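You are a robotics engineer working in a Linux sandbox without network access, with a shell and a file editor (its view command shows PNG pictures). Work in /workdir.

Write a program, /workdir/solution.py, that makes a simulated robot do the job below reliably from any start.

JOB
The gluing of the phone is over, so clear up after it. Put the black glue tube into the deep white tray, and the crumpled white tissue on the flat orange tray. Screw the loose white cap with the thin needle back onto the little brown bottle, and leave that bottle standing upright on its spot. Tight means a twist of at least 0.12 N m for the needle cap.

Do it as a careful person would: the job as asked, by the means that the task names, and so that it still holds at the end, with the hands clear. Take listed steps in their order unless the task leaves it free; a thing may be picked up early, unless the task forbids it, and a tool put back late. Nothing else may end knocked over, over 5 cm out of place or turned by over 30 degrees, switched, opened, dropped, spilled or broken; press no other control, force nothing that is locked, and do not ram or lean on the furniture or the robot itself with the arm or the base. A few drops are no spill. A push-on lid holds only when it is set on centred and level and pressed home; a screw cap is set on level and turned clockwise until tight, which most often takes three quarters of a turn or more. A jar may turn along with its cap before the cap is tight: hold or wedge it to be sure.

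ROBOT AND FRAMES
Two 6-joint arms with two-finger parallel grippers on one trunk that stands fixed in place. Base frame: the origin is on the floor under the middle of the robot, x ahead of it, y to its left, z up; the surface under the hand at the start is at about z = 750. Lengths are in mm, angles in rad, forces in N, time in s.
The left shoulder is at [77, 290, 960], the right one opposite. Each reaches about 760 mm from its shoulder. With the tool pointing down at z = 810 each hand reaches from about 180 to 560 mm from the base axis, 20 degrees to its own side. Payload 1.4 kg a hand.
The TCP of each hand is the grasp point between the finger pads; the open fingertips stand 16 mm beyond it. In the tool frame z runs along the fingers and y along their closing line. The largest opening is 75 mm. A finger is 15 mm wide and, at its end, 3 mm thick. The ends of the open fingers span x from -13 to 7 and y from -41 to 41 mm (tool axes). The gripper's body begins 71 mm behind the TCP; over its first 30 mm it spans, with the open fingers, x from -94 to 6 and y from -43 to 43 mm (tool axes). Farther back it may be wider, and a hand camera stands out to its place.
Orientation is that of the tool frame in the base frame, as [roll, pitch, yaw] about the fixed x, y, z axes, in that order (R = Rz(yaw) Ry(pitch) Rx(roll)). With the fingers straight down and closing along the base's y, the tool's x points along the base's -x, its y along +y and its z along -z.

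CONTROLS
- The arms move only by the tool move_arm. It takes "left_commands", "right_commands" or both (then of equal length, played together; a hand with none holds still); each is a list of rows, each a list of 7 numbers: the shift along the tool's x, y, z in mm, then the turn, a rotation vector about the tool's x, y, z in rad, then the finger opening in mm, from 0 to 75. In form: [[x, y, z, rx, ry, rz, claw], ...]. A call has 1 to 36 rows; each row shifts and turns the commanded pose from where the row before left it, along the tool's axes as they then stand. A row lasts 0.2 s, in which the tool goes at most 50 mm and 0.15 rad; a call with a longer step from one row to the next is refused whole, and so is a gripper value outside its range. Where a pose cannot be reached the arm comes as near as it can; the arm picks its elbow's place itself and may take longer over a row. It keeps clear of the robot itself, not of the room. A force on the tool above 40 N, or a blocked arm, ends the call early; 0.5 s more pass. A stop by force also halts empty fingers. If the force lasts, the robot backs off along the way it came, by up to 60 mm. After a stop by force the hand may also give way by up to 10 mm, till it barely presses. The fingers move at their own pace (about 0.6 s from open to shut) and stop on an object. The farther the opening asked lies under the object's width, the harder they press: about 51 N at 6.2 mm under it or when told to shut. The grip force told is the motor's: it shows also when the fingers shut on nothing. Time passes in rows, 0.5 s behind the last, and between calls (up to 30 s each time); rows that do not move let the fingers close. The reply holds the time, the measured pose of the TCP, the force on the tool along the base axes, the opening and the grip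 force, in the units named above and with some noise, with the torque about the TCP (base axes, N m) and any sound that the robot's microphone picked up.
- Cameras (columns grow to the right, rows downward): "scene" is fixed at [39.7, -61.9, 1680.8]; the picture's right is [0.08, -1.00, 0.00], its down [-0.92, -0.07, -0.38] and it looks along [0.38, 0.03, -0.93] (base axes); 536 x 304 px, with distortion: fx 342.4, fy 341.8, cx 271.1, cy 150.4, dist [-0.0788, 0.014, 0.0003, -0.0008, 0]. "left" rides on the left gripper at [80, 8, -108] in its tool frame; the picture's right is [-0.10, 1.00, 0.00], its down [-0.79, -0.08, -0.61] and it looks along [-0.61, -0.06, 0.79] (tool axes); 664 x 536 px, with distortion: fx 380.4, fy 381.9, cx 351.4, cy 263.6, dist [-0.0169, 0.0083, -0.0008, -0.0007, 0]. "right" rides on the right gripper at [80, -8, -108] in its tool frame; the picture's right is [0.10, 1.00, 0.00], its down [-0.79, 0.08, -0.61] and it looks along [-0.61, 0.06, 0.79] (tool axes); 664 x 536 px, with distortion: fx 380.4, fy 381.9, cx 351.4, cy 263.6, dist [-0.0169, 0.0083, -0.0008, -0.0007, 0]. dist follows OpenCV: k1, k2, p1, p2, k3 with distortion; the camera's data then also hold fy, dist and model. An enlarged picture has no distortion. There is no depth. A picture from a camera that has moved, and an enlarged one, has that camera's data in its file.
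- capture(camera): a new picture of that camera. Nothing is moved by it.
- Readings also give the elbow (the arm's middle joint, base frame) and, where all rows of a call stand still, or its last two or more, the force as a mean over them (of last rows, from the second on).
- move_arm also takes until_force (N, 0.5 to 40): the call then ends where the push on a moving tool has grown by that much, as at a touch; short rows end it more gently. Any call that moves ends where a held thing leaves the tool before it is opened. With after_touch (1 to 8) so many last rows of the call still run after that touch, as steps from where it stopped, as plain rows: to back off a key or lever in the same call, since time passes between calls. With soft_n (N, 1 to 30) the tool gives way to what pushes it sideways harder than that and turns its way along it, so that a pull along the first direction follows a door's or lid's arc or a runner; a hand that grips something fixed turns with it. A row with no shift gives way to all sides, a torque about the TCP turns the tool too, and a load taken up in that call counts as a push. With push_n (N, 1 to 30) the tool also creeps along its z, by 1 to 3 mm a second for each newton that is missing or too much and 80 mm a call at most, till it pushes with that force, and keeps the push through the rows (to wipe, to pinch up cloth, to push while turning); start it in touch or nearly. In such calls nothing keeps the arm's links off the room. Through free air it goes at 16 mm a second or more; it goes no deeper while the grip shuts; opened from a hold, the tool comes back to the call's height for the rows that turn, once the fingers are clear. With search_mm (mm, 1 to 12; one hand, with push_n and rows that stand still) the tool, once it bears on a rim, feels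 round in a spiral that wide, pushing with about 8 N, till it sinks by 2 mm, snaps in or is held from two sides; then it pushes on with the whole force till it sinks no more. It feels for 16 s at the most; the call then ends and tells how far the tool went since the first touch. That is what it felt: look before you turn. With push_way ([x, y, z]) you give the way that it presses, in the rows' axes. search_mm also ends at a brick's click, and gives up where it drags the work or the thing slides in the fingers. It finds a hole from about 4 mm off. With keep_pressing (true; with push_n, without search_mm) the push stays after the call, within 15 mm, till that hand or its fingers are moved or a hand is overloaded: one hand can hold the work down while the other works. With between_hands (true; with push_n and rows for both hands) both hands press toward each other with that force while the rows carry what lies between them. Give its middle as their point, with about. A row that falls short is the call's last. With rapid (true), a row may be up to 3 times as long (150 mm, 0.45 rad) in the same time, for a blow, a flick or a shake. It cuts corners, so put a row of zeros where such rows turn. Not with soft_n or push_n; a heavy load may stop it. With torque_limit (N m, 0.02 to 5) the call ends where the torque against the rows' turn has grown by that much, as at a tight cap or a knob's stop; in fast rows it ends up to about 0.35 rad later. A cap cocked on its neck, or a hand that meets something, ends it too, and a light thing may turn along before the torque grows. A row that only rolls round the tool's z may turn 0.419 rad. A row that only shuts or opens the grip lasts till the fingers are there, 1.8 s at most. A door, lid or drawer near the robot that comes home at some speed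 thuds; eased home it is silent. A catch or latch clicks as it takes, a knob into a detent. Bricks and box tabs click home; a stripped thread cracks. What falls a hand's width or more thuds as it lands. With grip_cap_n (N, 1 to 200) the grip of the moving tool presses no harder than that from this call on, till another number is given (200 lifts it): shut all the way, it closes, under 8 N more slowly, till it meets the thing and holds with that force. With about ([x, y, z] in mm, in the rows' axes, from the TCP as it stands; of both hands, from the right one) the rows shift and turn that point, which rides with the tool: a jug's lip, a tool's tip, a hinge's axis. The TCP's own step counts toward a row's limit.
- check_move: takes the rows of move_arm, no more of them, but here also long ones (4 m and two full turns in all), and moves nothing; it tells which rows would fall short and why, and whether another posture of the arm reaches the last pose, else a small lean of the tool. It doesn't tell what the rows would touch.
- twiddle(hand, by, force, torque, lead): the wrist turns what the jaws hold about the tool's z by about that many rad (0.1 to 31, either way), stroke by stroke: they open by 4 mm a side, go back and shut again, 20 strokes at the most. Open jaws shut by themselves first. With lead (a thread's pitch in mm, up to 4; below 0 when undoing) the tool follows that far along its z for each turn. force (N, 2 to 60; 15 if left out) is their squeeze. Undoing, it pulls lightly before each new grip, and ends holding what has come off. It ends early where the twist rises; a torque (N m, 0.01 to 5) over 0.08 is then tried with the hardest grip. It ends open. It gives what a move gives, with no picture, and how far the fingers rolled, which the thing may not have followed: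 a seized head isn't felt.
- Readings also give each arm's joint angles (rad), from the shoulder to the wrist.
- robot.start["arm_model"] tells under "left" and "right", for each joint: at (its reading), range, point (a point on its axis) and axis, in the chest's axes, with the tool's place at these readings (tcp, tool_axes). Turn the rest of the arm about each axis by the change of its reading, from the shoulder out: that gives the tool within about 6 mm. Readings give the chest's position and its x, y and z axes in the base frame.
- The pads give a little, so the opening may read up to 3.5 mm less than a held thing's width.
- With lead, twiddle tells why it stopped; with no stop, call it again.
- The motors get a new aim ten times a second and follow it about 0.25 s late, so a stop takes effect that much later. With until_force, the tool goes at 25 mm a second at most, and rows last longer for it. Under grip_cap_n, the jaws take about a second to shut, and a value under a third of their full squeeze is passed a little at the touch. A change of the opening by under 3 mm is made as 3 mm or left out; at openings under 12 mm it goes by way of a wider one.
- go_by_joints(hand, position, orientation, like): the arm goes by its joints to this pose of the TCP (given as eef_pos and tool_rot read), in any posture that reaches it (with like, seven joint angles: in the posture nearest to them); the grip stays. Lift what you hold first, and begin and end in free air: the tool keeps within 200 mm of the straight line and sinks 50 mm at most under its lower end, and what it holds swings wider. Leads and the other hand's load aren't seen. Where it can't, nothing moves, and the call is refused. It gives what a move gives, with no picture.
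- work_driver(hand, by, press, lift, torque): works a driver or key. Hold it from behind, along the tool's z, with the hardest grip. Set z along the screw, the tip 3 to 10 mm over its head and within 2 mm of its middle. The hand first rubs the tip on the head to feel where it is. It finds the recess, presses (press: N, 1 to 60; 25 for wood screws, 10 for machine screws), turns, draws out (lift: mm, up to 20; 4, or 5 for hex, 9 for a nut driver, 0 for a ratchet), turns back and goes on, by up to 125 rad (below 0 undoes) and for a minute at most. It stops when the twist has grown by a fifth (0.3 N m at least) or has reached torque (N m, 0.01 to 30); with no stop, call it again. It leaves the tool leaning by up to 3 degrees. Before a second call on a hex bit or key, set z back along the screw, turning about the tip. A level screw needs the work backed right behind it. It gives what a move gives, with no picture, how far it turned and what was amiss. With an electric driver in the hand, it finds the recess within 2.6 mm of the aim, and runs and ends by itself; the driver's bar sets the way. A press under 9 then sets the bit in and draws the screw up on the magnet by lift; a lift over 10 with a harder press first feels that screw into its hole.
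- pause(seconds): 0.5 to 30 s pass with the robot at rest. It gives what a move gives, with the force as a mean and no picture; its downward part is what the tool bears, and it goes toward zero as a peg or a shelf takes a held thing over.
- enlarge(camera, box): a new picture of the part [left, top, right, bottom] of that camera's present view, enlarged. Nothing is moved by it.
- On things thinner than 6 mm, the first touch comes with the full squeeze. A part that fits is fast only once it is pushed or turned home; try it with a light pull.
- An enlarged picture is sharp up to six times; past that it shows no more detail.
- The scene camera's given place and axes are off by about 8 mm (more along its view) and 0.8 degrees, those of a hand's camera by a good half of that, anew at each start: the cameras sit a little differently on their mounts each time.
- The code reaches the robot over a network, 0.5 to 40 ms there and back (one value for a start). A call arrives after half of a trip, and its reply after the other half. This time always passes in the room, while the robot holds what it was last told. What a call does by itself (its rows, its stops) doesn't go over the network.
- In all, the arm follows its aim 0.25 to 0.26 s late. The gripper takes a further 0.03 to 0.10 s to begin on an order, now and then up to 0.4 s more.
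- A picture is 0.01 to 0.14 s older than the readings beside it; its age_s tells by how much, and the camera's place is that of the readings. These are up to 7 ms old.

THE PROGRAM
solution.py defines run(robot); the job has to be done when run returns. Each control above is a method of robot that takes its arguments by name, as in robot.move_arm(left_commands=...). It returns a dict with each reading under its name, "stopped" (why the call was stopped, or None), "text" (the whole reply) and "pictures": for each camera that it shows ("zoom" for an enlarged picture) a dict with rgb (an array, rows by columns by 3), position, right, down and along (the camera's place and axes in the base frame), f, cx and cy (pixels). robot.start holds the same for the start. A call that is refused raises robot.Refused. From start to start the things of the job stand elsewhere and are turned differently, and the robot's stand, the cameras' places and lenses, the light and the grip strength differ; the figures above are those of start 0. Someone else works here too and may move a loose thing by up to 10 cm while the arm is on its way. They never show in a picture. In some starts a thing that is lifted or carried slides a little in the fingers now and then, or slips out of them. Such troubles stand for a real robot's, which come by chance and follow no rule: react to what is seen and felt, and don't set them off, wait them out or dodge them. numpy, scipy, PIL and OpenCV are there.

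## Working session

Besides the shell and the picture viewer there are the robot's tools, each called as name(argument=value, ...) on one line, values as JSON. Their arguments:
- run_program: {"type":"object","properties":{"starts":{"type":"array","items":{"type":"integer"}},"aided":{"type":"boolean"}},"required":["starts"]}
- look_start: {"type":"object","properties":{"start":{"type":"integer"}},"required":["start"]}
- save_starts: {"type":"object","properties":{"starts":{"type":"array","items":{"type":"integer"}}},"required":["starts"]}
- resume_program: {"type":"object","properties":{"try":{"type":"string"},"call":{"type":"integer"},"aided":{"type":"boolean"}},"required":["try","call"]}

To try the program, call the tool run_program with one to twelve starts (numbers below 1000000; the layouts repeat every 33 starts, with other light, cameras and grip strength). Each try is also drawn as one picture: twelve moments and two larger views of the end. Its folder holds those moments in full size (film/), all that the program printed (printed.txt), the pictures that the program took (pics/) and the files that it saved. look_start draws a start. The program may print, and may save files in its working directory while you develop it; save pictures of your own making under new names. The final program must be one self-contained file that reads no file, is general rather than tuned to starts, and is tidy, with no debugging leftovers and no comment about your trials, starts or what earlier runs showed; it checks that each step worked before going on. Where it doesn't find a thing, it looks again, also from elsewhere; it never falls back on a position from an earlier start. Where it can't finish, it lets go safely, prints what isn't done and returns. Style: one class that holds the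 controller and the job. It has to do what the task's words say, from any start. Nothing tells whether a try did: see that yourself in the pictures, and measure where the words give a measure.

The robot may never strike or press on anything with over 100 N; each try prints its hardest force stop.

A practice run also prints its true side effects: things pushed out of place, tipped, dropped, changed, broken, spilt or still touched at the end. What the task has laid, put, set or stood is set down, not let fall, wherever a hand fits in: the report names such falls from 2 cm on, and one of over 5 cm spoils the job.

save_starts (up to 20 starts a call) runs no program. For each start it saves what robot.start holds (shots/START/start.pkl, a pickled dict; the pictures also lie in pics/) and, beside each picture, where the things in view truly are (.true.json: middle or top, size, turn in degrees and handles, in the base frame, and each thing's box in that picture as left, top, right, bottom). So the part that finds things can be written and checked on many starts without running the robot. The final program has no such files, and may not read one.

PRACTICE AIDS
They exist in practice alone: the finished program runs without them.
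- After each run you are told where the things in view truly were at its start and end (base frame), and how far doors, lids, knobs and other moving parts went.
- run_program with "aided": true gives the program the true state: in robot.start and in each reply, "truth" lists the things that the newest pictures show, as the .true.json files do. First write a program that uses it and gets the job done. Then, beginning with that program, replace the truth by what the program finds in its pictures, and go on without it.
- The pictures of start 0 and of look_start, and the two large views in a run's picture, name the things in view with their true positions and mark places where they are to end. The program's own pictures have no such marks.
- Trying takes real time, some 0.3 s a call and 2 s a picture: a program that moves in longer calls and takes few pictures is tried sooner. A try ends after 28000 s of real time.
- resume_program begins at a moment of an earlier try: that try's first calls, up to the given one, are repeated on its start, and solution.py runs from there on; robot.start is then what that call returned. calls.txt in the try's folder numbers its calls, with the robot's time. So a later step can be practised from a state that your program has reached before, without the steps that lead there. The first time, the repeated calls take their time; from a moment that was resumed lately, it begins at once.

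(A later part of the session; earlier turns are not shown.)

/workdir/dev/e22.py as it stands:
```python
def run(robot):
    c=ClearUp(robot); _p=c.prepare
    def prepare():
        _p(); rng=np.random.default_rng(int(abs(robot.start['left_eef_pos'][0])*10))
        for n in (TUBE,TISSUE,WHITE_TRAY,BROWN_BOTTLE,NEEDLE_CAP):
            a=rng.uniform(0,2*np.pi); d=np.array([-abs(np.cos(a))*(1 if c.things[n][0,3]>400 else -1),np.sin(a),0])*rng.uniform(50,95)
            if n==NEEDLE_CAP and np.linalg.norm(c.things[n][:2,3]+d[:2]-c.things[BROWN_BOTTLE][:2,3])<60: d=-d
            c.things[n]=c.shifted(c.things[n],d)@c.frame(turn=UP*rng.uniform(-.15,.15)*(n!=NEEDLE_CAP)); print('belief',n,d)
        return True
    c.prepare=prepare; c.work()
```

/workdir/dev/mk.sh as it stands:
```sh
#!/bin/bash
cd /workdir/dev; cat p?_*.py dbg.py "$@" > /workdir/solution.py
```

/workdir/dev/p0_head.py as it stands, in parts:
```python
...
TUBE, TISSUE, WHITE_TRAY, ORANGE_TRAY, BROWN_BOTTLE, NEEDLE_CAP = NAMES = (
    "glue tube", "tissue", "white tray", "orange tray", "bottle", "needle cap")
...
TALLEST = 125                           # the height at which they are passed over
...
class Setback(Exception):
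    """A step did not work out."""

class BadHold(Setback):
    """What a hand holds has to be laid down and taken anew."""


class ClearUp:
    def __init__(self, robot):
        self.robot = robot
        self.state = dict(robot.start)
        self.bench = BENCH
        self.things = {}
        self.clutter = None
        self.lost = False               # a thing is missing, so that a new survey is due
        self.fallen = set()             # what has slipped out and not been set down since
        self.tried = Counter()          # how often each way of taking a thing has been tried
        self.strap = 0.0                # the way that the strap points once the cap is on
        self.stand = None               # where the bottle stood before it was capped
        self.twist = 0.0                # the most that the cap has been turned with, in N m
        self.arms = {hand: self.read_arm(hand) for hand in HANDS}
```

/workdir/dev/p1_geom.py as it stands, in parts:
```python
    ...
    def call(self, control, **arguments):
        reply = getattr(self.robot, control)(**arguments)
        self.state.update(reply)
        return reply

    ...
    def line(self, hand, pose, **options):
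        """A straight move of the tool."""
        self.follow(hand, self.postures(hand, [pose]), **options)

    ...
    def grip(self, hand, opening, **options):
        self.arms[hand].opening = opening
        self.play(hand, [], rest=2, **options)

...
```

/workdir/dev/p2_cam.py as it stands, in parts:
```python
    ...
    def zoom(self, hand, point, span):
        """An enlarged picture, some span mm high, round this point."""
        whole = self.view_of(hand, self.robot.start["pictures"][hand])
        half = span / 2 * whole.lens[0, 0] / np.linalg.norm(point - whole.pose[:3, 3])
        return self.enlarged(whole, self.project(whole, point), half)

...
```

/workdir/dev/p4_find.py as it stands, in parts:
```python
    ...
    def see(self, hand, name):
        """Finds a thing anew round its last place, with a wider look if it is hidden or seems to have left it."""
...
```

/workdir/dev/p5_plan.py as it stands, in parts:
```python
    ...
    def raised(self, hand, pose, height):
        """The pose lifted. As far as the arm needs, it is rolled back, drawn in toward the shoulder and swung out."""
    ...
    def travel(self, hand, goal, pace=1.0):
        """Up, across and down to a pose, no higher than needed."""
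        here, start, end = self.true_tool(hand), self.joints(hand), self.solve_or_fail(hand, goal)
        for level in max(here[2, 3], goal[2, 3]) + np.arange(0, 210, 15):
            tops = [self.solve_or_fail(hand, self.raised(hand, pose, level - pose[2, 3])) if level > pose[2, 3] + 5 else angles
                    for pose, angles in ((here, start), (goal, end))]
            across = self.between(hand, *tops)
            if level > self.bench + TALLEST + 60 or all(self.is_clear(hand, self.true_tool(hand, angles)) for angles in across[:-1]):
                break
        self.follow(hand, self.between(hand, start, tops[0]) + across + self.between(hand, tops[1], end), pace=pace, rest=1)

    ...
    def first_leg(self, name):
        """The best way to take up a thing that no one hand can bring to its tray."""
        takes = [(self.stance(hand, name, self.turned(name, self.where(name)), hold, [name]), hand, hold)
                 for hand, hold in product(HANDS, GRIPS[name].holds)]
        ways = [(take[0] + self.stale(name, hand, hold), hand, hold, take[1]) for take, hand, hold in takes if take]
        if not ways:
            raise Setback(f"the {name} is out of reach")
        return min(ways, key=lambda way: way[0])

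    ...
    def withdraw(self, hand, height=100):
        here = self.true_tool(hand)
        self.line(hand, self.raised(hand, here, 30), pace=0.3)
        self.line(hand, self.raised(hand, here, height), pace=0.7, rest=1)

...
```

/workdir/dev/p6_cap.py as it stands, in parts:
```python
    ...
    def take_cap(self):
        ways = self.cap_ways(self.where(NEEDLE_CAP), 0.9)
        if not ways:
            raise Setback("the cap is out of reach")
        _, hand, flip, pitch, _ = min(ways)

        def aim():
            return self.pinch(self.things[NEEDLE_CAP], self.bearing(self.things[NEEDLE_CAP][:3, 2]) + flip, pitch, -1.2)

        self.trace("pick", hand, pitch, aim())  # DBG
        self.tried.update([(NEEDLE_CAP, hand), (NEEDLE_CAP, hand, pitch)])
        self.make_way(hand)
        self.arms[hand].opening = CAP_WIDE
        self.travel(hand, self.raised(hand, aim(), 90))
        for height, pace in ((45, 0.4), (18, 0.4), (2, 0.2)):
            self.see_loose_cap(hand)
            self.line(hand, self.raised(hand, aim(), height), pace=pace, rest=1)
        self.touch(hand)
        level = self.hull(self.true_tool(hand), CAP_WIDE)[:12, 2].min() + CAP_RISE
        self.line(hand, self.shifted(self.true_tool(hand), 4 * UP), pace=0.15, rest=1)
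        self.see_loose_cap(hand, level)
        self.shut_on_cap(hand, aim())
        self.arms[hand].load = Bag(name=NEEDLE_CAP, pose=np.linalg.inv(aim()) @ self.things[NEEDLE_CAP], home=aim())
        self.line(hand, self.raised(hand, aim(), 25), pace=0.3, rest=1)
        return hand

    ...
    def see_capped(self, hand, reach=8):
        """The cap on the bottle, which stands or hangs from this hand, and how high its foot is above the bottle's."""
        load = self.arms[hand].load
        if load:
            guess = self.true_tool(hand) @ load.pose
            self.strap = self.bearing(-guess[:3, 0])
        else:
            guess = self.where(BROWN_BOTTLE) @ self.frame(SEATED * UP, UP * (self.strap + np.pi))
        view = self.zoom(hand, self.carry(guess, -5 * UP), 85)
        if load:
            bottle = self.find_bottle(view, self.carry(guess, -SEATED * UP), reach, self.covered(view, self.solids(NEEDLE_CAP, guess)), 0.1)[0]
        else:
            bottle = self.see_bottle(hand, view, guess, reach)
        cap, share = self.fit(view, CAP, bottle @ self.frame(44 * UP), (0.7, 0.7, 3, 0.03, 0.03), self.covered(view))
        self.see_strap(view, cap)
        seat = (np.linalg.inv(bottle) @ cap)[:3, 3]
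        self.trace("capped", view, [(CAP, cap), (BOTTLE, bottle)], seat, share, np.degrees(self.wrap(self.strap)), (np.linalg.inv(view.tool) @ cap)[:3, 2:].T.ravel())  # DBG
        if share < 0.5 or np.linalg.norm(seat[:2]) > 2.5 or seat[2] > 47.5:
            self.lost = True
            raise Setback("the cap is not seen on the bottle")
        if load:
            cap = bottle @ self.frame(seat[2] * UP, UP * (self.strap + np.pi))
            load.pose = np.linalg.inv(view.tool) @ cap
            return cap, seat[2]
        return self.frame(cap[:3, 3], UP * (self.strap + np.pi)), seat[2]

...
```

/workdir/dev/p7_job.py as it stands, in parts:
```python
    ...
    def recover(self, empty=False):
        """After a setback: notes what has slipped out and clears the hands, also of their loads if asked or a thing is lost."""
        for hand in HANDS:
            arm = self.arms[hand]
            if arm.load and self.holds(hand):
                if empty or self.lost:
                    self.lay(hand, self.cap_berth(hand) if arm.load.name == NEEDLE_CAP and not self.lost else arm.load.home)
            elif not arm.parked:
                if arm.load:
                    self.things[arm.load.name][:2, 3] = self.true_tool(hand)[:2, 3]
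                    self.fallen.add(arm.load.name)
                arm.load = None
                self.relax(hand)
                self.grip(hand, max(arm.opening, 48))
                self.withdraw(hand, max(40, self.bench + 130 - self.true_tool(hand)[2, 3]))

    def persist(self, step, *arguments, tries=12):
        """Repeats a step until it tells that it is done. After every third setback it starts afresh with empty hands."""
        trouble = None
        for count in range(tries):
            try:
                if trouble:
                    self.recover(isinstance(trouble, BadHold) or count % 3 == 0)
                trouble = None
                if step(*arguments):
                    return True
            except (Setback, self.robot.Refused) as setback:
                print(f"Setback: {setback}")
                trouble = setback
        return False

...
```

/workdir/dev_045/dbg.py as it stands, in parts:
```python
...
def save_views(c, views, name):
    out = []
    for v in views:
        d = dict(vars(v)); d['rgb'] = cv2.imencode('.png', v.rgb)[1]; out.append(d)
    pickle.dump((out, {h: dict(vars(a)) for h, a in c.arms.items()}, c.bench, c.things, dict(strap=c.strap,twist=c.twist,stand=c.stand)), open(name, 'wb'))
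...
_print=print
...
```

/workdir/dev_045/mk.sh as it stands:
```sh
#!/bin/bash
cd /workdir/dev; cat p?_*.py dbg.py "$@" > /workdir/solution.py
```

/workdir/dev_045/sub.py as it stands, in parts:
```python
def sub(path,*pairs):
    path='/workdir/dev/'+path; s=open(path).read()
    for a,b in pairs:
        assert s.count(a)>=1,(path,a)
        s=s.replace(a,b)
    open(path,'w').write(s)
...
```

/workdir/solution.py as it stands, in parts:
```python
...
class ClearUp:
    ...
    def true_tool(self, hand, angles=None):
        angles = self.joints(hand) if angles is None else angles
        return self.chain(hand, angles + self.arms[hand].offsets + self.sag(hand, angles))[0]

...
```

```bash
cd /workdir; cat dev/p3_fit.py dev/dbg.py; grep -v '^trace' runs/056_start7/log.txt | cut -c1-170 | head -70
```

```text
    # ---------------------------------------------------------------- fitting round things to a picture

    def outline(self, view, shape, pose, step=4.0):
        """Points (in the thing's frame) on the visible edges of a round thing, and the edges' normals in the picture."""
        angles = np.arange(48) * np.pi / 24
        circle = np.c_[np.cos(angles), np.sin(angles)]
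        eye = self.carry(np.linalg.inv(pose), view.pose[:3, 3])
        facing = circle @ eye[:2] > 0.35 * np.linalg.norm(eye[:2])
        points, normals, nearer = [], [], []
        for profile, creases in shape[::-1]:
            rings = np.concatenate([np.c_[radius * circle, np.full(48, height)] for radius, height in profile])
            pixels = self.project(view, self.carry(pose, rings)).astype(np.float32)
            hull = cv2.convexHull(pixels, returnPoints=False)[:, 0]
            sides = list(zip(hull, np.roll(hull, -1)))
            for ring, whole in creases:
                index = 48 * ring + np.arange(48)
                sides += list(zip(index[facing | whole], np.roll(index, -1)[facing | whole]))
            ahead = 0.0
            for a, b in sides:
                along = pixels[b] - pixels[a]
                length = max(float(np.linalg.norm(along)), 1e-6)
                for share in np.arange(ahead, length, step) / length:
                    pixel = (pixels[a] + share * along).tolist()
                    if all(cv2.pointPolygonTest(other, pixel, True) < -step / 2 for other in nearer):
                        points.append(rings[a] + share * (rings[b] - rings[a]))
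                        normals.append([along[1] / length, -along[0] / length])
                ahead = (ahead - length) % step
            nearer.append(pixels[hull])
        return np.array(points).reshape(-1, 3), np.array(normals).reshape(-1, 2)

    @staticmethod
    def tones(view, blur=1.0):
        """The picture in logarithms, where contrasts do not depend on the light."""
        return cv2.GaussianBlur(np.log(view.rgb.astype(np.float32) + 20), (0, 0), blur)

    @staticmethod
    def sample(image, pixels):
        return cv2.remap(image, np.asarray(pixels, np.float32), None, cv2.INTER_LINEAR, borderMode=cv2.BORDER_REPLICATE)

    def edges(self, tones, pixels, normals, reach):
        """The nearest clear edge along each normal, and its contrast."""
        steps = np.arange(-reach - 1, reach + 1.01, 0.5)
        across, along = pixels[:, None] + steps[:, None] * normals[:, None], normals[:, None, ::-1] * [1, -1]
        profile = sum(self.sample(tones, across + k * along) for k in (-2, 0, 2)) / 3
        contrast, steps = np.linalg.norm(profile[:, 4:] - profile[:, :-4], axis=2), steps[2:-2]
        liking = np.minimum(contrast, 0.12 + 0.1 * contrast) * np.exp(-(steps / reach) ** 2)
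        peak = (contrast[:, 1:-1] >= contrast[:, :-2]) & (contrast[:, 1:-1] >= contrast[:, 2:])
        best, rows = (liking[:, 1:-1] * peak).argmax(1) + 1, np.arange(len(pixels))
        before, top, after = (contrast[rows, best + k] for k in (-1, 0, 1))
        fine = np.clip(0.25 * (before - after) / np.minimum(before - 2 * top + after, -1e-9), -0.25, 0.25)
        return pixels + normals * (steps[best] + fine)[:, None], top * peak[rows, best - 1]

    def fit(self, view, shape, pose, spread, hidden=None, reaches=(10, 8, 6, 4, 3, 3)):
        """Fits a round thing's place and lean to the picture's edges. spread: how far each may be off, in its frame.

        Returns the pose and the share of the outline that lies on edges.
        """
        tones, size = self.tones(view), np.array(view.rgb.shape[1::-1])
        change, spread, share = np.zeros(5), np.array(spread, float), 0.0

        def moved(change):
            return pose @ self.frame(change[:3], [*change[3:], 0])

        for reach in reaches:
            points, normals = self.outline(view, shape, moved(change))
            pixels = self.project(view, self.carry(moved(change), points))
            shown = ((pixels > 3) & (pixels < size - 4)).all(1)
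            if hidden is not None:
                shown[shown] = ~hidden[pixels[shown, 1].astype(int), pixels[shown, 0].astype(int)]
            if shown.sum() < 25:
                return moved(change), 0.0
            points, normals = points[shown], normals[shown]
            found, contrast = self.edges(tones, pixels[shown], normals, reach)

            def gaps(change):
                return ((self.project(view, self.carry(moved(change), points)) - found) * normals).sum(1)

            for _ in range(3):
                gap = gaps(change)
                weight = np.minimum(contrast / 0.05, 1) / np.hypot(1, gap / (reach / 4)) / max(1.5, reach / 2)
                slope = np.stack([(gaps(change + nudge) - gap) / 1e-3 for nudge in np.diag(spread) * 1e-3], 1) * weight[:, None]
                change = change - spread * np.linalg.solve(slope.T @ slope + np.eye(5), slope.T @ (gap * weight) + change / spread)
            share = float(np.mean((np.abs(gaps(change)) < 1.2) & (contrast > 0.02)))
        return moved(change), share

    @staticmethod
    def slide(terms, reach):
        """Slides sets of pixels over their feature maps together. Returns the weighted sum of their means for each shift."""
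        sides = 2 * np.broadcast_to(reach, 2) + 1
        total = np.zeros(sides[::-1], np.float32)
        for weight, image, pixels in terms:
            image = image * np.float32(weight / len(pixels))
            for corner in np.round(pixels).astype(int) - reach:
                (x0, y0), (x1, y1) = np.maximum(-corner, 0), np.clip(image.shape[::-1] - corner, 0, sides)
                if x0 < x1 and y0 < y1:
                    total[y0:y1, x0:x1] += image[corner[1] + y0:corner[1] + y1, corner[0] + x0:corner[0] + x1]
        return total

    def scale(self, view, point):
        """Pixels to the millimetre at this point."""
        return view.lens[0, 0] / ((point - view.pose[:3, 3]) @ view.pose[:3, 2])

    @staticmethod
    def shrunk(view, factor):
        small = Bag(**vars(view))
        small.rgb = cv2.resize(view.rgb, None, fx=factor, fy=factor, interpolation=cv2.INTER_AREA)
        small.lens = np.array([[factor, 0, factor / 2 - 0.5], [0, factor, factor / 2 - 0.5], [0, 0, 1]]) @ view.lens
        return small

    def edge_terms(self, view, shape, pose, maps):
        """An outline's pixels, sorted to the maps of edges that run their way."""
        points, normals = self.outline(view, shape, pose, 2.5)
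        pixels = self.project(view, self.carry(pose, points))
        bins = np.round(np.arctan2(normals[:, 1], normals[:, 0]) / np.pi * len(maps)).astype(int) % len(maps)
        return [(np.mean(bins == k), image, pixels[bins == k]) for k, image in enumerate(maps) if (bins == k).any()]

    def edge_maps(self, view, full):
        """For six directions, how clear an edge lies across it, from 0 to 1 at this contrast a pixel."""
        tones = self.tones(view, 0.8)
        right, down = cv2.Sobel(tones, -1, 1, 0) / 8, cv2.Sobel(tones, -1, 0, 1) / 8
        slopes = [np.linalg.norm(right * np.cos(a) + down * np.sin(a), axis=2) for a in np.arange(6, dtype=np.float32) * np.pi / 6]
        clear = [np.clip((slopes[k] - slopes[k - 3]) / full, -0.5, 1).astype(np.float32) for k in range(6)]
        return [cv2.GaussianBlur(cv2.dilate(image, np.ones((2, 2))), (0, 0), 0.8) for image in clear]

    def cap_maps(self, view, scale):
        """Where the picture is like the needle (thin and dark) and like the strap (thin and bluer than around)."""
        tones = self.tones(view, 0.6)
        grey, blue = tones.mean(2), cv2.GaussianBlur(tones[..., 2] + tones[..., 1] - 2 * tones[..., 0], (0, 0), max(0.5 * scale, 0.8))

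        def disc(width):
            return cv2.getStructuringElement(cv2.MORPH_ELLIPSE, (2 * int(width * scale / 2) + 3,) * 2)

        needle = np.clip(cv2.morphologyEx(grey, cv2.MORPH_BLACKHAT, disc(2.0)) / 0.4, 0, 1)
        strap = np.clip(cv2.morphologyEx(blue, cv2.MORPH_TOPHAT, disc(6.0)) / 0.2, 0, 1)
        return cv2.dilate(needle, np.ones((2, 2))), cv2.GaussianBlur(cv2.dilate(strap, disc(2.0)), (0, 0), scale)

    def resting_cap(self, place, heading):
        turn = Rotation.from_euler("ZY", [heading, CAP_LEAN]).as_matrix()
        return self.frame([place[0], place[1], self.bench + CAP_RISE], turn)

    def slid(self, view, pose, terms, reach):
        """The pose, moved at its height to where its pixels suit their maps best, and how well they do."""
        total, moved = self.slide(terms, reach), pose.copy()
        shift = np.array(np.unravel_index(total.argmax(), total.shape))[::-1] - reach
        moved[:3, 3] = self.on_level(view, self.project(view, pose[:3, 3]) + shift, pose[2, 3])
        return moved, float(total.max())

    def find_cap(self, view, guesses, reach, spread=(4, 4, 4, 0.12, 0.08), hidden=None):
        """The cap in an enlarged picture, turned like one of the guessed poses and within reach mm of it."""
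        small = self.shrunk(view, min(1.0, 3.0 / self.scale(view, guesses[0][:3, 3])))
        scale = self.scale(small, guesses[0][:3, 3])
        edges, (needle, strap) = self.edge_maps(small, 0.04), self.cap_maps(small, scale)
        marks = ((1, needle, np.outer(np.linspace(18, 28, 8), UP)), (-0.3, needle, np.outer([30.5, 32], UP)), (1, strap, TETHER))
        best = (-1.0, None)
        for pose in guesses:
            for span in (reach, min(reach, 4)):
                terms = [(weight, image, self.project(small, self.carry(pose, points))) for weight, image, points in marks]
                pose, score = self.slid(small, pose, terms + self.edge_terms(small, CAP, pose, edges), int(span * scale))
            best = max(best, (score, pose), key=lambda found: found[0])
        pose, share = self.fit(view, CAP, best[1], spread, hidden)
        return pose, share, best[0]

    def find_bottle(self, view, guess, reach, hidden=None, lean=0.03):
        """The upright bottle in an enlarged picture, within reach mm of the guess."""
        small = self.shrunk(view, min(1.0, 2.0 / self.scale(view, guess)))
        scale, pose, tones = self.scale(small, guess), self.frame(guess), self.tones(small)
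        edges = self.edge_maps(small, 0.06)
        brown = tones[..., 0] - tones[..., 2]
        brown = np.clip((brown - np.median(brown)) / 0.15, 0, 1)
        for span in (reach, 4):
            body = self.project(small, self.carry(pose, [[x, y, z] for x in (-8, 8) for y in (-8, 8) for z in (5, 15, 25, 35)]))
            pose, score = self.slid(small, pose, self.edge_terms(small, BOTTLE, pose, edges) + [(1, brown, body)], int(span * scale))
        pose, share = self.fit(view, BOTTLE, pose, [4, 4, 4, lean, lean], hidden)
        return pose, share, score

    def covered(self, view, solids=()):
        """The part of a picture that the gripper and these other solids may cover."""
        mask, half = np.zeros(view.rgb.shape[:2], np.uint8), view.opening / 2
        parts = [[(x, side * (half + y), z) for z, back, wide in ((16.5, -4, 4), (-45, -85, 26), (-66, -95, 26))
                  for x in (back, 7.5) for y in (-0.5, wide)] for side in (-1, 1)]
        parts.append(list(product((-94, 6), (-48, 48), (-59, -100))))
        for solid in [self.carry(view.tool, part) for part in parts] + list(solids):
            cv2.fillConvexPoly(mask, cv2.convexHull(np.clip(self.project(view, solid), -9e3, 9e3).astype(np.int32)), 1)
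        return mask > 0

import pickle, time
np.set_printoptions(precision=2, suppress=True, linewidth=160)
def say(c, h, tag='', goal=None):
    T = c.true_tool(h); s = c.state
    extra = '' if goal is None else f"miss {T[:3,3]-goal[:3,3]} {np.degrees(c.turn_of(T@np.linalg.inv(goal)))}"
    print(f"{tag} t={s['t']} {h} {T[:3,3].round(1)} {extra} F {s[h+'_ft_force']} T {s[h+'_torque']} op {s[h+'_opening']} {s[h+'_gripper_force']}")
def truth(c, name):
    t = c.state['truth']; t = t['things'] if isinstance(t, dict) else t
    t = [x for x in t if x['name'] == name]
    return t[0] if t else None
def draw(c, view, items, name):
    im = view.rgb.copy()
    for shape, pose in items:
        for u in c.project(view, c.carry(pose, c.outline(view, shape, pose, 6.)[0])):
            cv2.circle(im, tuple(np.int32(u*16)), 14, (255, 0, 0), -1, cv2.LINE_AA, 4)
    cv2.imwrite(name, im[..., ::-1])
def save_views(c, views, name):
    out = []
    for v in views:
        d = dict(vars(v)); d['rgb'] = cv2.imencode('.png', v.rgb)[1]; out.append(d)
    pickle.dump((out, {h: dict(vars(a)) for h, a in c.arms.items()}, c.bench, c.things, dict(strap=c.strap,twist=c.twist,stand=c.stand)), open(name, 'wb'))
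def cal(c, name):
    views = c.survey(); c.calibrate(views); save_views(c, views, name)
    for h in HANDS: print(np.degrees(c.arms[h].offsets), c.arms[h].mount[:3,3])
    return views
def load_cal(c, path):
    for h, a in pickle.load(open(path, 'rb'))[1].items():
        for k in ('offsets', 'mount', 'free', 'given_mount'): setattr(c.arms[h], k, a[k])
        c.arms[h].opening = c.state[h+'_opening']
def lean(T):
    return 'lean %.1f toward %.0f' % (np.degrees(np.arccos(abs(T[2,2]))), np.degrees(np.arctan2(T[1,2], T[0,2])))
FLIP = np.diag([-1., 1, -1, 1])
def resumed(robot, start, path):
    now = dict(robot.start); robot.start = pickle.load(open(f'/workdir/shots/{start}/start.pkl', 'rb'))
    c = ClearUp(robot); c.state.update(now); load_cal(c, '/workdir/' + path)
    for h in HANDS:
        if c.state[h+'_gripper_force'] > 3: c.arms[h].opening = 0
    return c
def both(c,h,held,bot,name,span=80):
    T=c.true_tool(h); mid=(c.carry(T@held,[0,0,20])+c.carry(bot,[0,0,20]))/2
    v=c.zoom(h,mid,span)
    gs=[v.tool@held@c.frame(turn=[0,a,0]) for a in np.radians(np.arange(-8,9,4))]
    p,share,score=c.find_cap(v,gs,10,[4,2,6,.03,.1]); q=np.linalg.inv(v.tool)@p
    b,bs,bsc=c.find_bottle(v,bot[:3,3],8,c.covered(v,p))
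    r=np.linalg.inv(b)@p
    print(name,'held',q[:3,3],q[:3,2],round(share,2),'bottle',b[:3,3],lean(b),round(bs,2),'rel',r[:3,3],lean(r))
    draw(c,v,[(CAP,p),(BOTTLE,b)],name+'.png')
    return q,b
def tr(c,names=('needle',)):
    t=c.state['truth']; t = t['things'] if isinstance(t, dict) else t
    print('   ',[(x['name'],x['centre'],x.get('yaw'),x.get('tilt')) for x in t if any(n in x['name'] for n in names)])
def capped(c,h,bot,name):
    v=c.zoom(h,c.carry(bot,[0,0,40]),80)
    cap=bot@c.frame([0,0,44])
    b,bs,bsc=c.find_bottle(v,bot[:3,3],8,c.covered(v,cap))
    p,share,score=c.find_cap(v,[b@c.frame([0,0,44],[0,0,a]) for a in np.arange(24)*np.pi/12],3,[2,2,3,.03,.03])
    r=np.linalg.inv(b)@p; q=np.linalg.inv(v.tool)@p
    print(name,'cap in tool',q[:3,3],q[:3,2],round(share,2),'bottle',b[:3,3],lean(b),round(bs,2),'rel',r[:3,3],lean(r),'strap',np.degrees(np.arctan2(-p[1,0],-p[0,0])).round())
    draw(c,v,[(CAP,p),(BOTTLE,b)],name+'.png')
    return p,b
def unload(c,h):
    r=c.call('go_by_joints',hand=h,position=c.state[h+'_eef_pos'],orientation=c.state[h+'_tool_rot'],like=c.state[h+'_joint angles']); c.arms[h].lead=np.zeros(6); return r
def tt(c,names=('tissue','black glue','parts tray')):
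    c.state.update(c.robot.capture(camera='scene'))
    t=c.state['truth']; t = t['things'] if isinstance(t, dict) else t
    for x in t:
        if any(n in x['name'] for n in names) and 'cap of' not in x['name']: print('    ',*[v for k,v in x.items() if k not in('box','size')])

_print=print
def print(*a,**k):
    if OFF or not TOFILE or str(a[0]).startswith(('Setback','Not done','Done')): _print(*a,**k)
    if not OFF:
        with open('log.txt','a') as f: _print(*a,file=f,**k)
TOFILE=True
def trace(c,what,*a):
    t=c.state['t']
    def P(T): return '(%.0f,%.0f,%.0f|%.0f)'%(*T[:2,3],T[2,3]-c.bench,np.degrees(c.bearing(T[:3,0])))
    def H(T): return '(%.0f,%.0f,%.0f|h%.0f p%.0f r%.0f)'%(*T[:2,3],T[2,3]-c.bench,np.degrees(c.heading(T)),np.degrees(np.arctan2(-T[2,0],-T[2,2])),np.degrees(np.arcsin(T[2,1])))
    if what in('see','again'): print(t,what,a[0],'%.2f'%a[1],P(a[2]),'d',(a[2]-a[3])[:2,3].round(0))
    elif what=='pick': print(t,'pick',a[0],H(a[2]))
    elif what in('put','relay'): print(t,what,a[0] and '%.1f %s'%(a[0][0],H(a[0][1])))
    elif what in('grip','touch'): s=c.state; h=a[0]; print(t,what,H(c.true_tool(h)),s[h+'_opening'],s[h+'_gripper_force'],s[h+'_ft_force'])
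    elif what=='stock':
        print(t,'bench %.1f'%c.bench,{n:P(p) for n,p in c.things.items()})
        if not OFF: save_views(c,a[0],'survey.pkl'); pickle.dump(dict(c.robot.start),open('start.pkl','wb')); pickle.dump(c.clutter,open('clutter.pkl','wb'))
    elif what in('loose','held','bottle','capped','hanging'):
        global NP; NP+=1; draw(c,a[0],a[1],'f%03d_%s.png'%(NP,what)); save_views(c,[a[0]],'f%03d.pkl'%NP); print(t,NP,what,*[P(x) if getattr(x,'shape',0)==(4,4) else np.round(x,2) for x in a[2:]])
    elif what in('stroke','twist') and 'truth' in c.state: print(t,what,*a); tt(c,('needle',))
    else: print(t,what,*[P(x) if getattr(x,'shape',0)==(4,4) else np.round(x,2) if isinstance(x,(float,np.ndarray)) else x for x in a])
ClearUp.trace=trace; OFF=False; NP=0
_look=ClearUp.look
def look(c,h):
    v=_look(c,h)
    if c.clutter is not None: LOOKS.append(v); save_views(c,[v],'look%02d.pkl'%len(LOOKS))
    return v
ClearUp.look=look; LOOKS=[]
def resume(robot,run,snap):
    now=dict(robot.start); robot.start=pickle.load(open(f'/workdir/runs/{run}/start.pkl','rb'))
    c=ClearUp(robot); c.state.update(now)
    vs,arms,c.bench,things=pickle.load(open(f'/workdir/runs/{run}/survey.pkl','rb'))[:4]
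    for h in HANDS: vars(c.arms[h]).update(arms[h])
    vs=[Bag(**d) for d in vs]
    for v in vs: v.rgb=cv2.imdecode(v.rgb,1)
    if os.path.exists(f'/workdir/runs/{run}/clutter.pkl'): c.clutter=pickle.load(open(f'/workdir/runs/{run}/clutter.pkl','rb'))
    else: c.take_stock(vs)
    _,arms,c.bench,c.things,*more=pickle.load(open(f'/workdir/runs/{run}/{snap}.pkl','rb'))
    for h in HANDS: vars(c.arms[h]).update(arms[h])
    if more: vars(c).update(more[0])
    return c
import os
60.6 bench 743.5 {'glue tube': '(304,116,0|149)', 'tissue': '(246,242,0|32)', 'white tray': '(508,32,0|90)', 'orange tray': '(201,-93,0|-12)', 'bottle': '(387,-186,0|-3)'
belief glue tube [54.31 70.45  0.  ]
belief tissue [ 45.13 -56.52   0.  ]
belief white tray [-78.85   0.65   0.  ]
belief bottle [58.65  0.86  0.  ]
belief needle cap [ 58.28 -47.87   0.  ]
Setback: the glue tube is out of reach
Setback: the glue tube is out of reach
Setback: the glue tube is out of reach
Setback: the glue tube is out of reach
Setback: the glue tube is out of reach
Setback: the glue tube is out of reach
Setback: the glue tube is out of reach
Setback: the glue tube is out of reach
Setback: the glue tube is out of reach
Setback: the glue tube is out of reach
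Setback: the glue tube is out of reach
Setback: the glue tube is out of reach
131.6 pick left (288,182,18|h-137 p-0 r0)
Setback: the right arm does not reach [ 220. -410. 1462.]
137.2 pick left (288,180,18|h-122 p-10 r0)
Setback: the right arm does not reach [ 220. -410. 1497.]
141.8 pick left (288,182,18|h-137 p-0 r0)
Setback: the right arm does not reach [ 220. -410. 1538.]
Setback: the right arm fell short
Setback: the right arm fell short
154.9 pick left (288,180,18|h-122 p-10 r0)
Setback: the right arm does not reach [ 220. -410. 1645.]
Setback: the right arm does not reach [ 152. -206. 1675.]
Setback: the right arm does not reach [ 152. -206. 1675.]
Setback: the right arm does not reach [ 152. -206. 1675.]
Setback: the right arm does not reach [ 152. -206. 1675.]
Setback: the right arm does not reach [ 152. -206. 1675.]
Setback: the right arm does not reach [ 152. -206. 1675.]
Setback: the right arm does not reach [ 152. -206. 1675.]
Setback: the right arm does not reach [ 152. -206. 1675.]
Setback: the right arm does not reach [ 152. -206. 1675.]
Setback: the right arm does not reach [ 220. -410. 1645.]
Setback: the right arm does not reach [ 152. -206. 1675.]
Setback: the right arm does not reach [ 152. -206. 1675.]
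Not done: the glue tube is not in the white tray; the tissue is not on the orange tray; the cap is not tight on the standing bottle
```

```bash
cd /workdir; cp -r dev dev_056; cat > /tmp/ed.py <<'EOF'
exec(open('/workdir/dev/sub.py').read())
sub('p0_head.py',('''class BadHold(Setback):''','''class Lost(Setback):
    """Things are not as they were seen, so that a new survey is due."""


class BadHold(Setback):'''),
('''        self.lost = False               # a thing is missing, so that a new survey is due''','''        self.lost = False               # whether a new survey is due'''))
sub('p4_find.py',('''            self.lost = True
            raise Setback(f"the {name} is not to be seen")''','''            raise Lost(f"the {name} is not to be seen")'''),
('''            self.lost = True
            raise Setback(f"the {name} is no longer where it was")''','''            raise Lost(f"the {name} is no longer where it was")'''))
sub('p5_plan.py',('''raise Setback(f"the {name} is out of reach")''','''raise Lost(f"the {name} is out of reach")'''),
('''for level in max(here[2, 3], goal[2, 3]) + np.arange(0, 210, 15):''','''for level in min(max(here[2, 3], goal[2, 3]), self.bench + 2 * TALLEST) + np.arange(0, 210, 15):'''))
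sub('p6_cap.py',('''raise Setback("the cap is out of reach")''','''raise Lost("the cap is out of reach")'''),
('''            self.lost = True
            raise Setback("the cap is not seen on the bottle")''','''            raise Lost("the cap is not seen on the bottle")'''))
sub('p7_job.py',('''                self.withdraw(hand, max(40, self.bench + 130 - self.true_tool(hand)[2, 3]))''',
'''                height = self.true_tool(hand)[2, 3] - self.bench
                if height < TALLEST:
                    self.withdraw(hand, max(40, TALLEST + 5 - height))'''),
('''                trouble = setback
''','''                trouble, self.lost = setback, self.lost or isinstance(setback, Lost)
'''))
EOF
python3 /tmp/ed.py; dev/mk.sh e22.py; python3 -c "import ast;ast.parse(open('/workdir/solution.py').read())"; grep -n "lost" solution.py
```

```text
132:        self.lost = False               # whether a new survey is due
307:        """Plays the postures to their end. A soft load that only sags is taken for a lost one, so that stop is checked."""
905:        self.things, self.lost = {name: pose for name, pose in found.items() if pose is not None}, False
1583:        """After a setback: notes what has slipped out and clears the hands, also of their loads if asked or a thing is lost."""
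1587:                if empty or self.lost:
1588:                    self.lay(hand, self.cap_berth(hand) if arm.load.name == NEEDLE_CAP and not self.lost else arm.load.home)
1612:                trouble, self.lost = setback, self.lost or isinstance(setback, Lost)
1623:        """A step of the job, after a new survey if a thing has been lost."""
1624:        if self.lost:
```

run_program(starts=[7], aided=true)

```text
start 7: the program ran to its end; ended at 414 s after 253 calls; force stops 0; side effects: none; picture: runs/057_start7/film.png
truly, at the start (base frame, mm): black glue tube middle [321.0, 116.0, 760.0], turned -154.0 degrees; white tray top [521.0, 33.0, 753.0], turned 90.0 degrees; crumpled tissue middle [262.0, 240.0, 758.0]; silicone parts tray middle [216.0, -92.0, 755.0], turned 170.0 degrees; needle bottle middle [403.0, -183.0, 774.0], turned -121.0 degrees; cap of the black glue tube middle [270.0, 146.0, 766.0], turned -154.0 degrees; lid middle [538.0, -173.0, 860.0], turned -90.0 degrees; alcohol pad tin middle [455.0, -255.0, 757.0], turned 90.0 degrees; power supply plug middle [455.0, 225.0, 783.0], turned 90.0 degrees; needle cap middle [345.0, -63.0, 763.0], turned 93.0 degrees; alcohol bottle middle [538.0, -173.0, 806.0], turned -90.0 degrees; lid middle [552.0, -114.0, 831.0], turned -90.0 degrees; cleaning sponge middle [450.0, -350.0, 761.0]; lid middle [340.0, 320.0, 782.0], turned 90.0 degrees; big plastic cup middle [550.0, -239.0, 785.0], turned 90.0 degrees; solder paste jar middle [340.0, 320.0, 767.0], turned 90.0 degrees
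truly, at the end (base frame, mm): black glue tube middle [522.0, 46.0, 764.0], turned -42.0 degrees; white tray top [521.0, 33.0, 753.0], turned 90.0 degrees; crumpled tissue middle [215.0, -97.0, 766.0]; silicone parts tray middle [216.0, -92.0, 755.0], turned 170.0 degrees; needle bottle middle [402.0, -182.0, 774.0], turned -30.0 degrees; lid middle [340.0, 380.0, 782.0], turned 90.0 degrees; lid middle [340.0, 440.0, 782.0], turned 90.0 degrees; lid middle [340.0, 320.0, 782.0], turned 90.0 degrees; solder mask jar middle [340.0, 380.0, 767.0], turned 90.0 degrees; tip cleaner jar middle [340.0, 440.0, 767.0], turned 90.0 degrees; solder paste jar middle [340.0, 320.0, 767.0], turned 90.0 degrees; cleaning sponge middle [450.0, -350.0, 761.0]; bench power supply middle [487.0, 368.0, 803.0], turned 90.0 degrees; solder station plug middle [470.0, 505.0, 783.0], turned 90.0 degrees; toothbrush middle [445.0, -490.0, 758.0], turned 94.0 degrees; needle cap middle [417.0, -169.0, 798.0], turned -106.0 degrees
truly, parts that move: fan switch slides from 0 (shut) to 6 (open) mm: 0 at the start, 0 to 0 on the way, 0 at the end; focus knob turns from -150 (shut) to 150 (open) degrees: -0.8 at the start, -0.8 to -0.8 on the way, -0.8 at the end; fan rotor turns from 0 (shut) to 360 (open) degrees: 0 at the start, 0 to 0 on the way, 0 at the end
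Setback: the glue tube is out of reach
Done.
```

```bash
cd /workdir; for d in runs/04[0-9]_* runs/05[0-9]_*; do if [ -f $d/printed.txt ]; then s=$(grep -h "Setback" $d/printed.txt | sort | uniq -c | sed 's/Setback: //' | cut -c1-110 | tr '\n' ';' | sed 's/  */ /g'); echo "$(basename $d): $s $(grep -h -E '^(Done|Not done)' $d/printed.txt)"; fi; done | cut -c1-330
```

```text
040_start3:  
041_start3:  
042_start14:  3 the hands cannot meet at the bottle; 1 the left arm fell short; 1 the right arm fell short; Done.
042_start2:  1 the left arm was stopped: stopped in row 4 (left hand): the held thing left the tool; the commanded po; 1 the right arm does not reach above [350. -95. 857.]; 1 the right arm was stopped: stopped in row 4 (right hand): the held thing left the tool; the commanded ; Done.
042_start3:  26 the right arm does not reach [390. -90. 940.]; 1 the white tray is not to be seen; Not done: the glue tube is not in the white tray; the tissue is not on the orange tray; the cap is not tight on the standing bottle
043_start15:  1 the glue tube has been moved; 1 the left arm was stopped: stopped in row 6 (left hand): the held thing left the tool; the commanded po; Done.
043_start22:  3 the cap is not seen on the bottle; 1 the fingers missed the cap; 1 the right arm fell short; 1 the tissue has slipped out; Done.
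043_start23:  1 the bottle is no longer where it was; 1 the cap is not seen to sit well in the fingers; 7 the fingers missed the glue tube; 1 the glue tube has been moved; 1 the left arm was stopped: stopped in row 6 (left hand): the held thing left the tool; the commanded po; 1 the orange tray has been moved; 11 the right arm f
043_start27:  Done.
043_start3:  Done.
043_start5:  Not done: the glue tube is not in the white tray
044_start2:  
045_start13:  1 the cap sits aslant in the fingers; 2 the glue tube has been moved; 8 the left arm was stopped: stopped in row 3 (left hand): the held thing left the tool; the commanded po; 1 the orange tray has been moved; Not done: the tissue is not on the orange tray
045_start20:  1 the cap is not seen to sit well in the fingers; 1 the cap sits aslant in the fingers; Done.
045_start23:  1 the cap sits aslant in the fingers; 1 the left arm does not reach [585. 153. 788.]; 1 the left arm was stopped: stopped in row 4 (left hand): the held thing left the tool; the commanded po; 1 the tissue has slipped out; Done.
045_start5:  1 the cap sits aslant in the fingers; 1 the left arm does not reach [584. 165. 787.]; Done.
046_start13:  
047_start1:  Done.
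047_start13:  1 the cap sits aslant in the fingers; 1 the right arm does not reach [399. 119. 790.]; Done.
047_start30:  1 the left arm was stopped: stopped in row 4 (left hand): the held thing left the tool; the commanded po; Done.
047_start36:  1 the cap is not seen to sit well in the fingers; 1 the fingers do not get round the cap; 1 the glue tube has been moved; 1 the right arm was stopped: stopped in row 5 (right hand): the held thing left the tool; the commanded ; 9 the tissue is not to be seen; Not done: the tissue is not on the orange tray
047_start4:  Done.
047_start55:  1 the cap sits aslant in the fingers; 2 the fingers do not get round the cap; 1 the glue tube has been moved; 1 the left arm does not reach [582. 135. 792.]; 1 the left arm was stopped: stopped in row 3 (left hand): the held thing left the tool; the commanded po; 1 the right arm fell short; 9 the tissue is not to b
047_start8:  Done.
047_start9:  1 the cap is not seen on the bottle; 1 the orange tray has been moved; Done.
050_start36:  
051_start107:  Done 
051_start113:  Done 
051_start128:  Done 
051_start129:  Done 
051_start36:  Done 
051_start55:  Done 
052_start55:  1 raise Setback(f"the {hand} arm fell short"); 1 <run_path>.the left arm fell short; 
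053_start55:  
054_start123:  Done.
054_start129:  Done.
054_start135:  1 the cap sits aslant in the fingers; Done.
054_start136:  2 the cap is not seen to sit well in the fingers; 1 the orange tray has been moved; Done.
054_start137:  1 the cap sits aslant in the fingers; Done.
054_start26:  Done.
054_start36:  1 the cap sits aslant in the fingers; Done.
054_start55:  2 the cap sits aslant in the fingers; 1 the left arm does not reach [581. 136. 792.]; 1 the left arm was stopped: stopped in row 4 (left hand): the held thing left the tool; the commanded po; 1 the right arm fell short; Done.
055_start135:  1 raise Setback(f"the {hand} arm does not reach {pose[:3, 3].round()}"); 1 <run_path>.the right arm does not reach [ 328. -129. 1015.]; 
056_start10:  1 the bottle has been moved; 1 the cap has been moved; 1 the glue tube has been moved; 2 the left arm was stopped: stopped in row 4 (left hand): the held thing left the tool; the commanded po; 1 the right arm was stopped: stopped in row 4 (right hand): the held thing left the tool; the commanded ; 1 the tissue has 
056_start6:  1 the bottle has been moved; 1 the cap has been moved; 1 the glue tube has been moved; 1 the tissue has been moved; 1 the white tray has been moved; Done.
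056_start7:  12 the glue tube is out of reach; 11 the right arm does not reach [ 152. -206. 1675.]; 1 the right arm does not reach [ 220. -410. 1462.]; 1 the right arm does not reach [ 220. -410. 1497.]; 1 the right arm does not reach [ 220. -410. 1538.]; 2 the right arm does not reach [ 220. -410. 1645.]; 2 the right arm fell s
057_start7:  1 the glue tube is out of reach; Done.
```

```bash
cd /workdir; for d in runs/043_start15 runs/047_start30 runs/054_start55 runs/056_start10 runs/047_start36; do echo == $d; grep -n -B4 "left the tool" $d/log.txt | cut -c1-260 | head -24; done; head -c 1500 runs/054_start55/calls.txt; grep -n "left the tool" runs/054_start55/calls.txt runs/056_start10/calls.txt | cut -c1-300
```

```text
== runs/043_start15
3-82.7 see glue tube 0.89 (305,121,0|151) d [2. 0.]
4-84.5 see glue tube 0.87 (301,121,0|151) d [-3. -0.]
5-96.1 grip (305,121,23|h-29 p-0 r0) 30.8 26.0 [0.8, -0.2, 1.1]
6-97.2 put 0.9 (510,42,21|h83 p0 r0)
7:Setback: the left arm was stopped: stopped in row 6 (left hand): the held thing left the tool; the commanded pose is now the measured one
== runs/047_start30
2-60.2 pick left (324,122,18|h-30 p-0 r0)
3-90.4 see glue tube 0.88 (321,126,0|151) d [-1.  4.]
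4-92.5 see glue tube 0.89 (321,125,0|152) d [ 1. -1.]
5-101.6 grip (319,125,19|h-29 p-0 r-0) 30.4 27.1 [1.0, -0.1, -0.5]
6:Setback: the left arm was stopped: stopped in row 4 (left hand): the held thing left the tool; the commanded pose is now the measured one
== runs/054_start55
8-108.3 see glue tube 0.76 (583,133,0|103) d [ 0. -0.]
9-121.8 grip (583,137,17|h-257 p-10 r-0) 30.1 24.8 [6.8, -1.8, 0.3]
10-123.1 put None
11-123.1 relay 9.8 (527,118,18|h-138 p-10 r0)
12:Setback: the left arm was stopped: stopped in row 4 (left hand): the held thing left the tool; the commanded pose is now the measured one
== runs/056_start10
11-104.9 pick right (316,117,18|h-211 p-0 r0)
12-116.8 see glue tube 0.74 (315,118,0|149) d [-2.  2.]
13-118.9 see glue tube 0.79 (311,120,0|150) d [-5.  2.]
14-131.3 grip (311,122,26|h-209 p0 r-0) 29.0 25.7 [-2.3, -3.7, 1.8]
15:Setback: the right arm was stopped: stopped in row 4 (right hand): the held thing left the tool; the commanded pose is now the measured one
--
26-193.9 see glue tube 0.86 (318,112,0|154) d [ 2. -0.]
27-195.9 see glue tube 0.90 (320,111,0|153) d [ 3. -1.]
28-204.8 grip (320,112,23|h-27 p-10 r0) 31.1 25.2 [1.9, -1.4, -0.1]
29-206.1 put 0.7 (517,55,21|h-270 p-10 r0)
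30:Setback: the left arm was stopped: stopped in row 4 (left hand): the held thing left the tool; the commanded pose is now the measured one
--
32-215.1 see glue tube 0.84 (337,107,0|150) d [-3. 15.]
33-217.3 see glue tube 0.83 (338,105,0|151) d [ 1. -1.]
34-226.0 grip (337,107,22|h-29 p-0 r0) 30.8 25.2 [2.0, -1.9, 0.1]
35-227.3 put 0.0 (517,53,21|h-270 p-0 r0)
36:Setback: the left arm was stopped: stopped in row 4 (left hand): the held thing left the tool; the commanded pose is now the measured one
== runs/047_start36
11-141.0 see glue tube 0.65 (493,118,0|-138) d [-1. -2.]
12-143.0 see glue tube 0.70 (493,118,0|-140) d [-0. -0.]
13-152.2 grip (491,117,17|h41 p38 r0) 30.7 27.7 [-1.4, -0.1, -0.1]
14-153.5 put 5.1 (638,-31,26|h38 p38 r-6)
15:Setback: the right arm was stopped: stopped in row 5 (right hand): the held thing left the tool; the commanded pose is now the measured one
1 0.0 s capture
2 0.1 s enlarge
3 0.2 s enlarge
4 0.2 s capture
5 4.0 s move_arm
6 5.8 s move_arm
7 5.8 s capture
8 5.9 s enlarge
9 5.9 s enlarge
10 6.0 s enlarge
11 8.0 s move_arm
12 8.0 s capture
13 8.1 s enlarge
14 8.2 s enlarge
15 8.2 s enlarge
16 11.4 s move_arm
17 11.4 s capture
18 11.5 s enlarge
19 11.6 s enlarge
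20 14.6 s move_arm
21 14.6 s capture
22 14.7 s enlarge
23 14.8 s enlarge
24 14.8 s enlarge
25 18.6 s move_arm
26 18.6 s capture
27 18.7 s enlarge
28 18.8 s enlarge
29 18.9 s enlarge
30 21.9 s move_arm
31 21.9 s capture
32 22.0 s enlarge
33 22.0 s enlarge
34 22.1 s enlarge
35 24.1 s move_arm
36 24.1 s capture
37 24.2 s enlarge
38 24.3 s enlarge
39 24.4 s enlarge
40 27.7 s move_arm
41 27.8 s capture
42 27.8 s enlarge
43 27.9 s enlarge
44 28.0 s enlarge
45 32.2 s move_arm
46 32.2 s capture
47 32.3 s enlarge
48 32.4 s enlarge
49 32.4 s enlarge
50 35.8 s move_arm
51 38.2 s move_arm
52 38.2 s capture
53 40.2 s move_arm
54 40.2 s capture
55 43.4 s move_arm
56 43.4 s capture
57 46.4 s move_arm
58 46.4 s capture
59 50.2 s move_arm
60 50.2 s capture
61 53.2 s move_arm
62 53.3 s capture
63 55.3 s move_arm
64 55.3 s capture
65 58.7 s move_arm
66 58.7 s capture
67 62.9 s move_arm
68 62.9 s capture
69 86.6 s move_arm
70 92.2 s move_arm
71 92.2 s capture
72 92.3 s enlarge
73 92.4 s enlarge
74 92.5 s enlarge
75 94.3 s move_arm
76 94.4 s capture
77 94.5 s enlarge
78 94.5 s enlarge
79 94.6 s enlarge
80 95.7 s go_by_joints
81 96.6 s move_arm
82 97.8 s move_arm
83 98.7 s move_arm
```

```bash
cd /workdir; cat > dev/e23.py <<'EOF'
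def run(robot):
    c=ClearUp(robot); c.prepare()
    rng=np.random.default_rng(int(abs(robot.start['left_eef_pos'][0])*10))
    for k in range(4):
        try:
            hand=c.take_cap(); h=rng.uniform(0,55)
            c.line(hand,c.raised(hand,c.true_tool(hand),h),pace=.7)
            c.grip(hand,30); c.call('pause',seconds=1)
            c.state.update(robot.capture(camera=hand))
            t=c.state['truth']; t = t['things'] if isinstance(t, dict) else t
            _print('drop from',round(25+h),[x for x in t if x['name']=='needle cap'])
            c.recover()
            v=c.zoom(hand,c.things[NEEDLE_CAP][:3,3],150); cv2.imwrite('drop%d.png'%k,v.rgb[...,::-1]); save_views(c,[v],'drop%d.pkl'%k)
            c.see(hand,NEEDLE_CAP); _print('seen',c.things[NEEDLE_CAP][:3,3])
        except Setback as e:
            _print('Setback',e); break
EOF
dev/mk.sh e23.py
```

```text
(no output)
```

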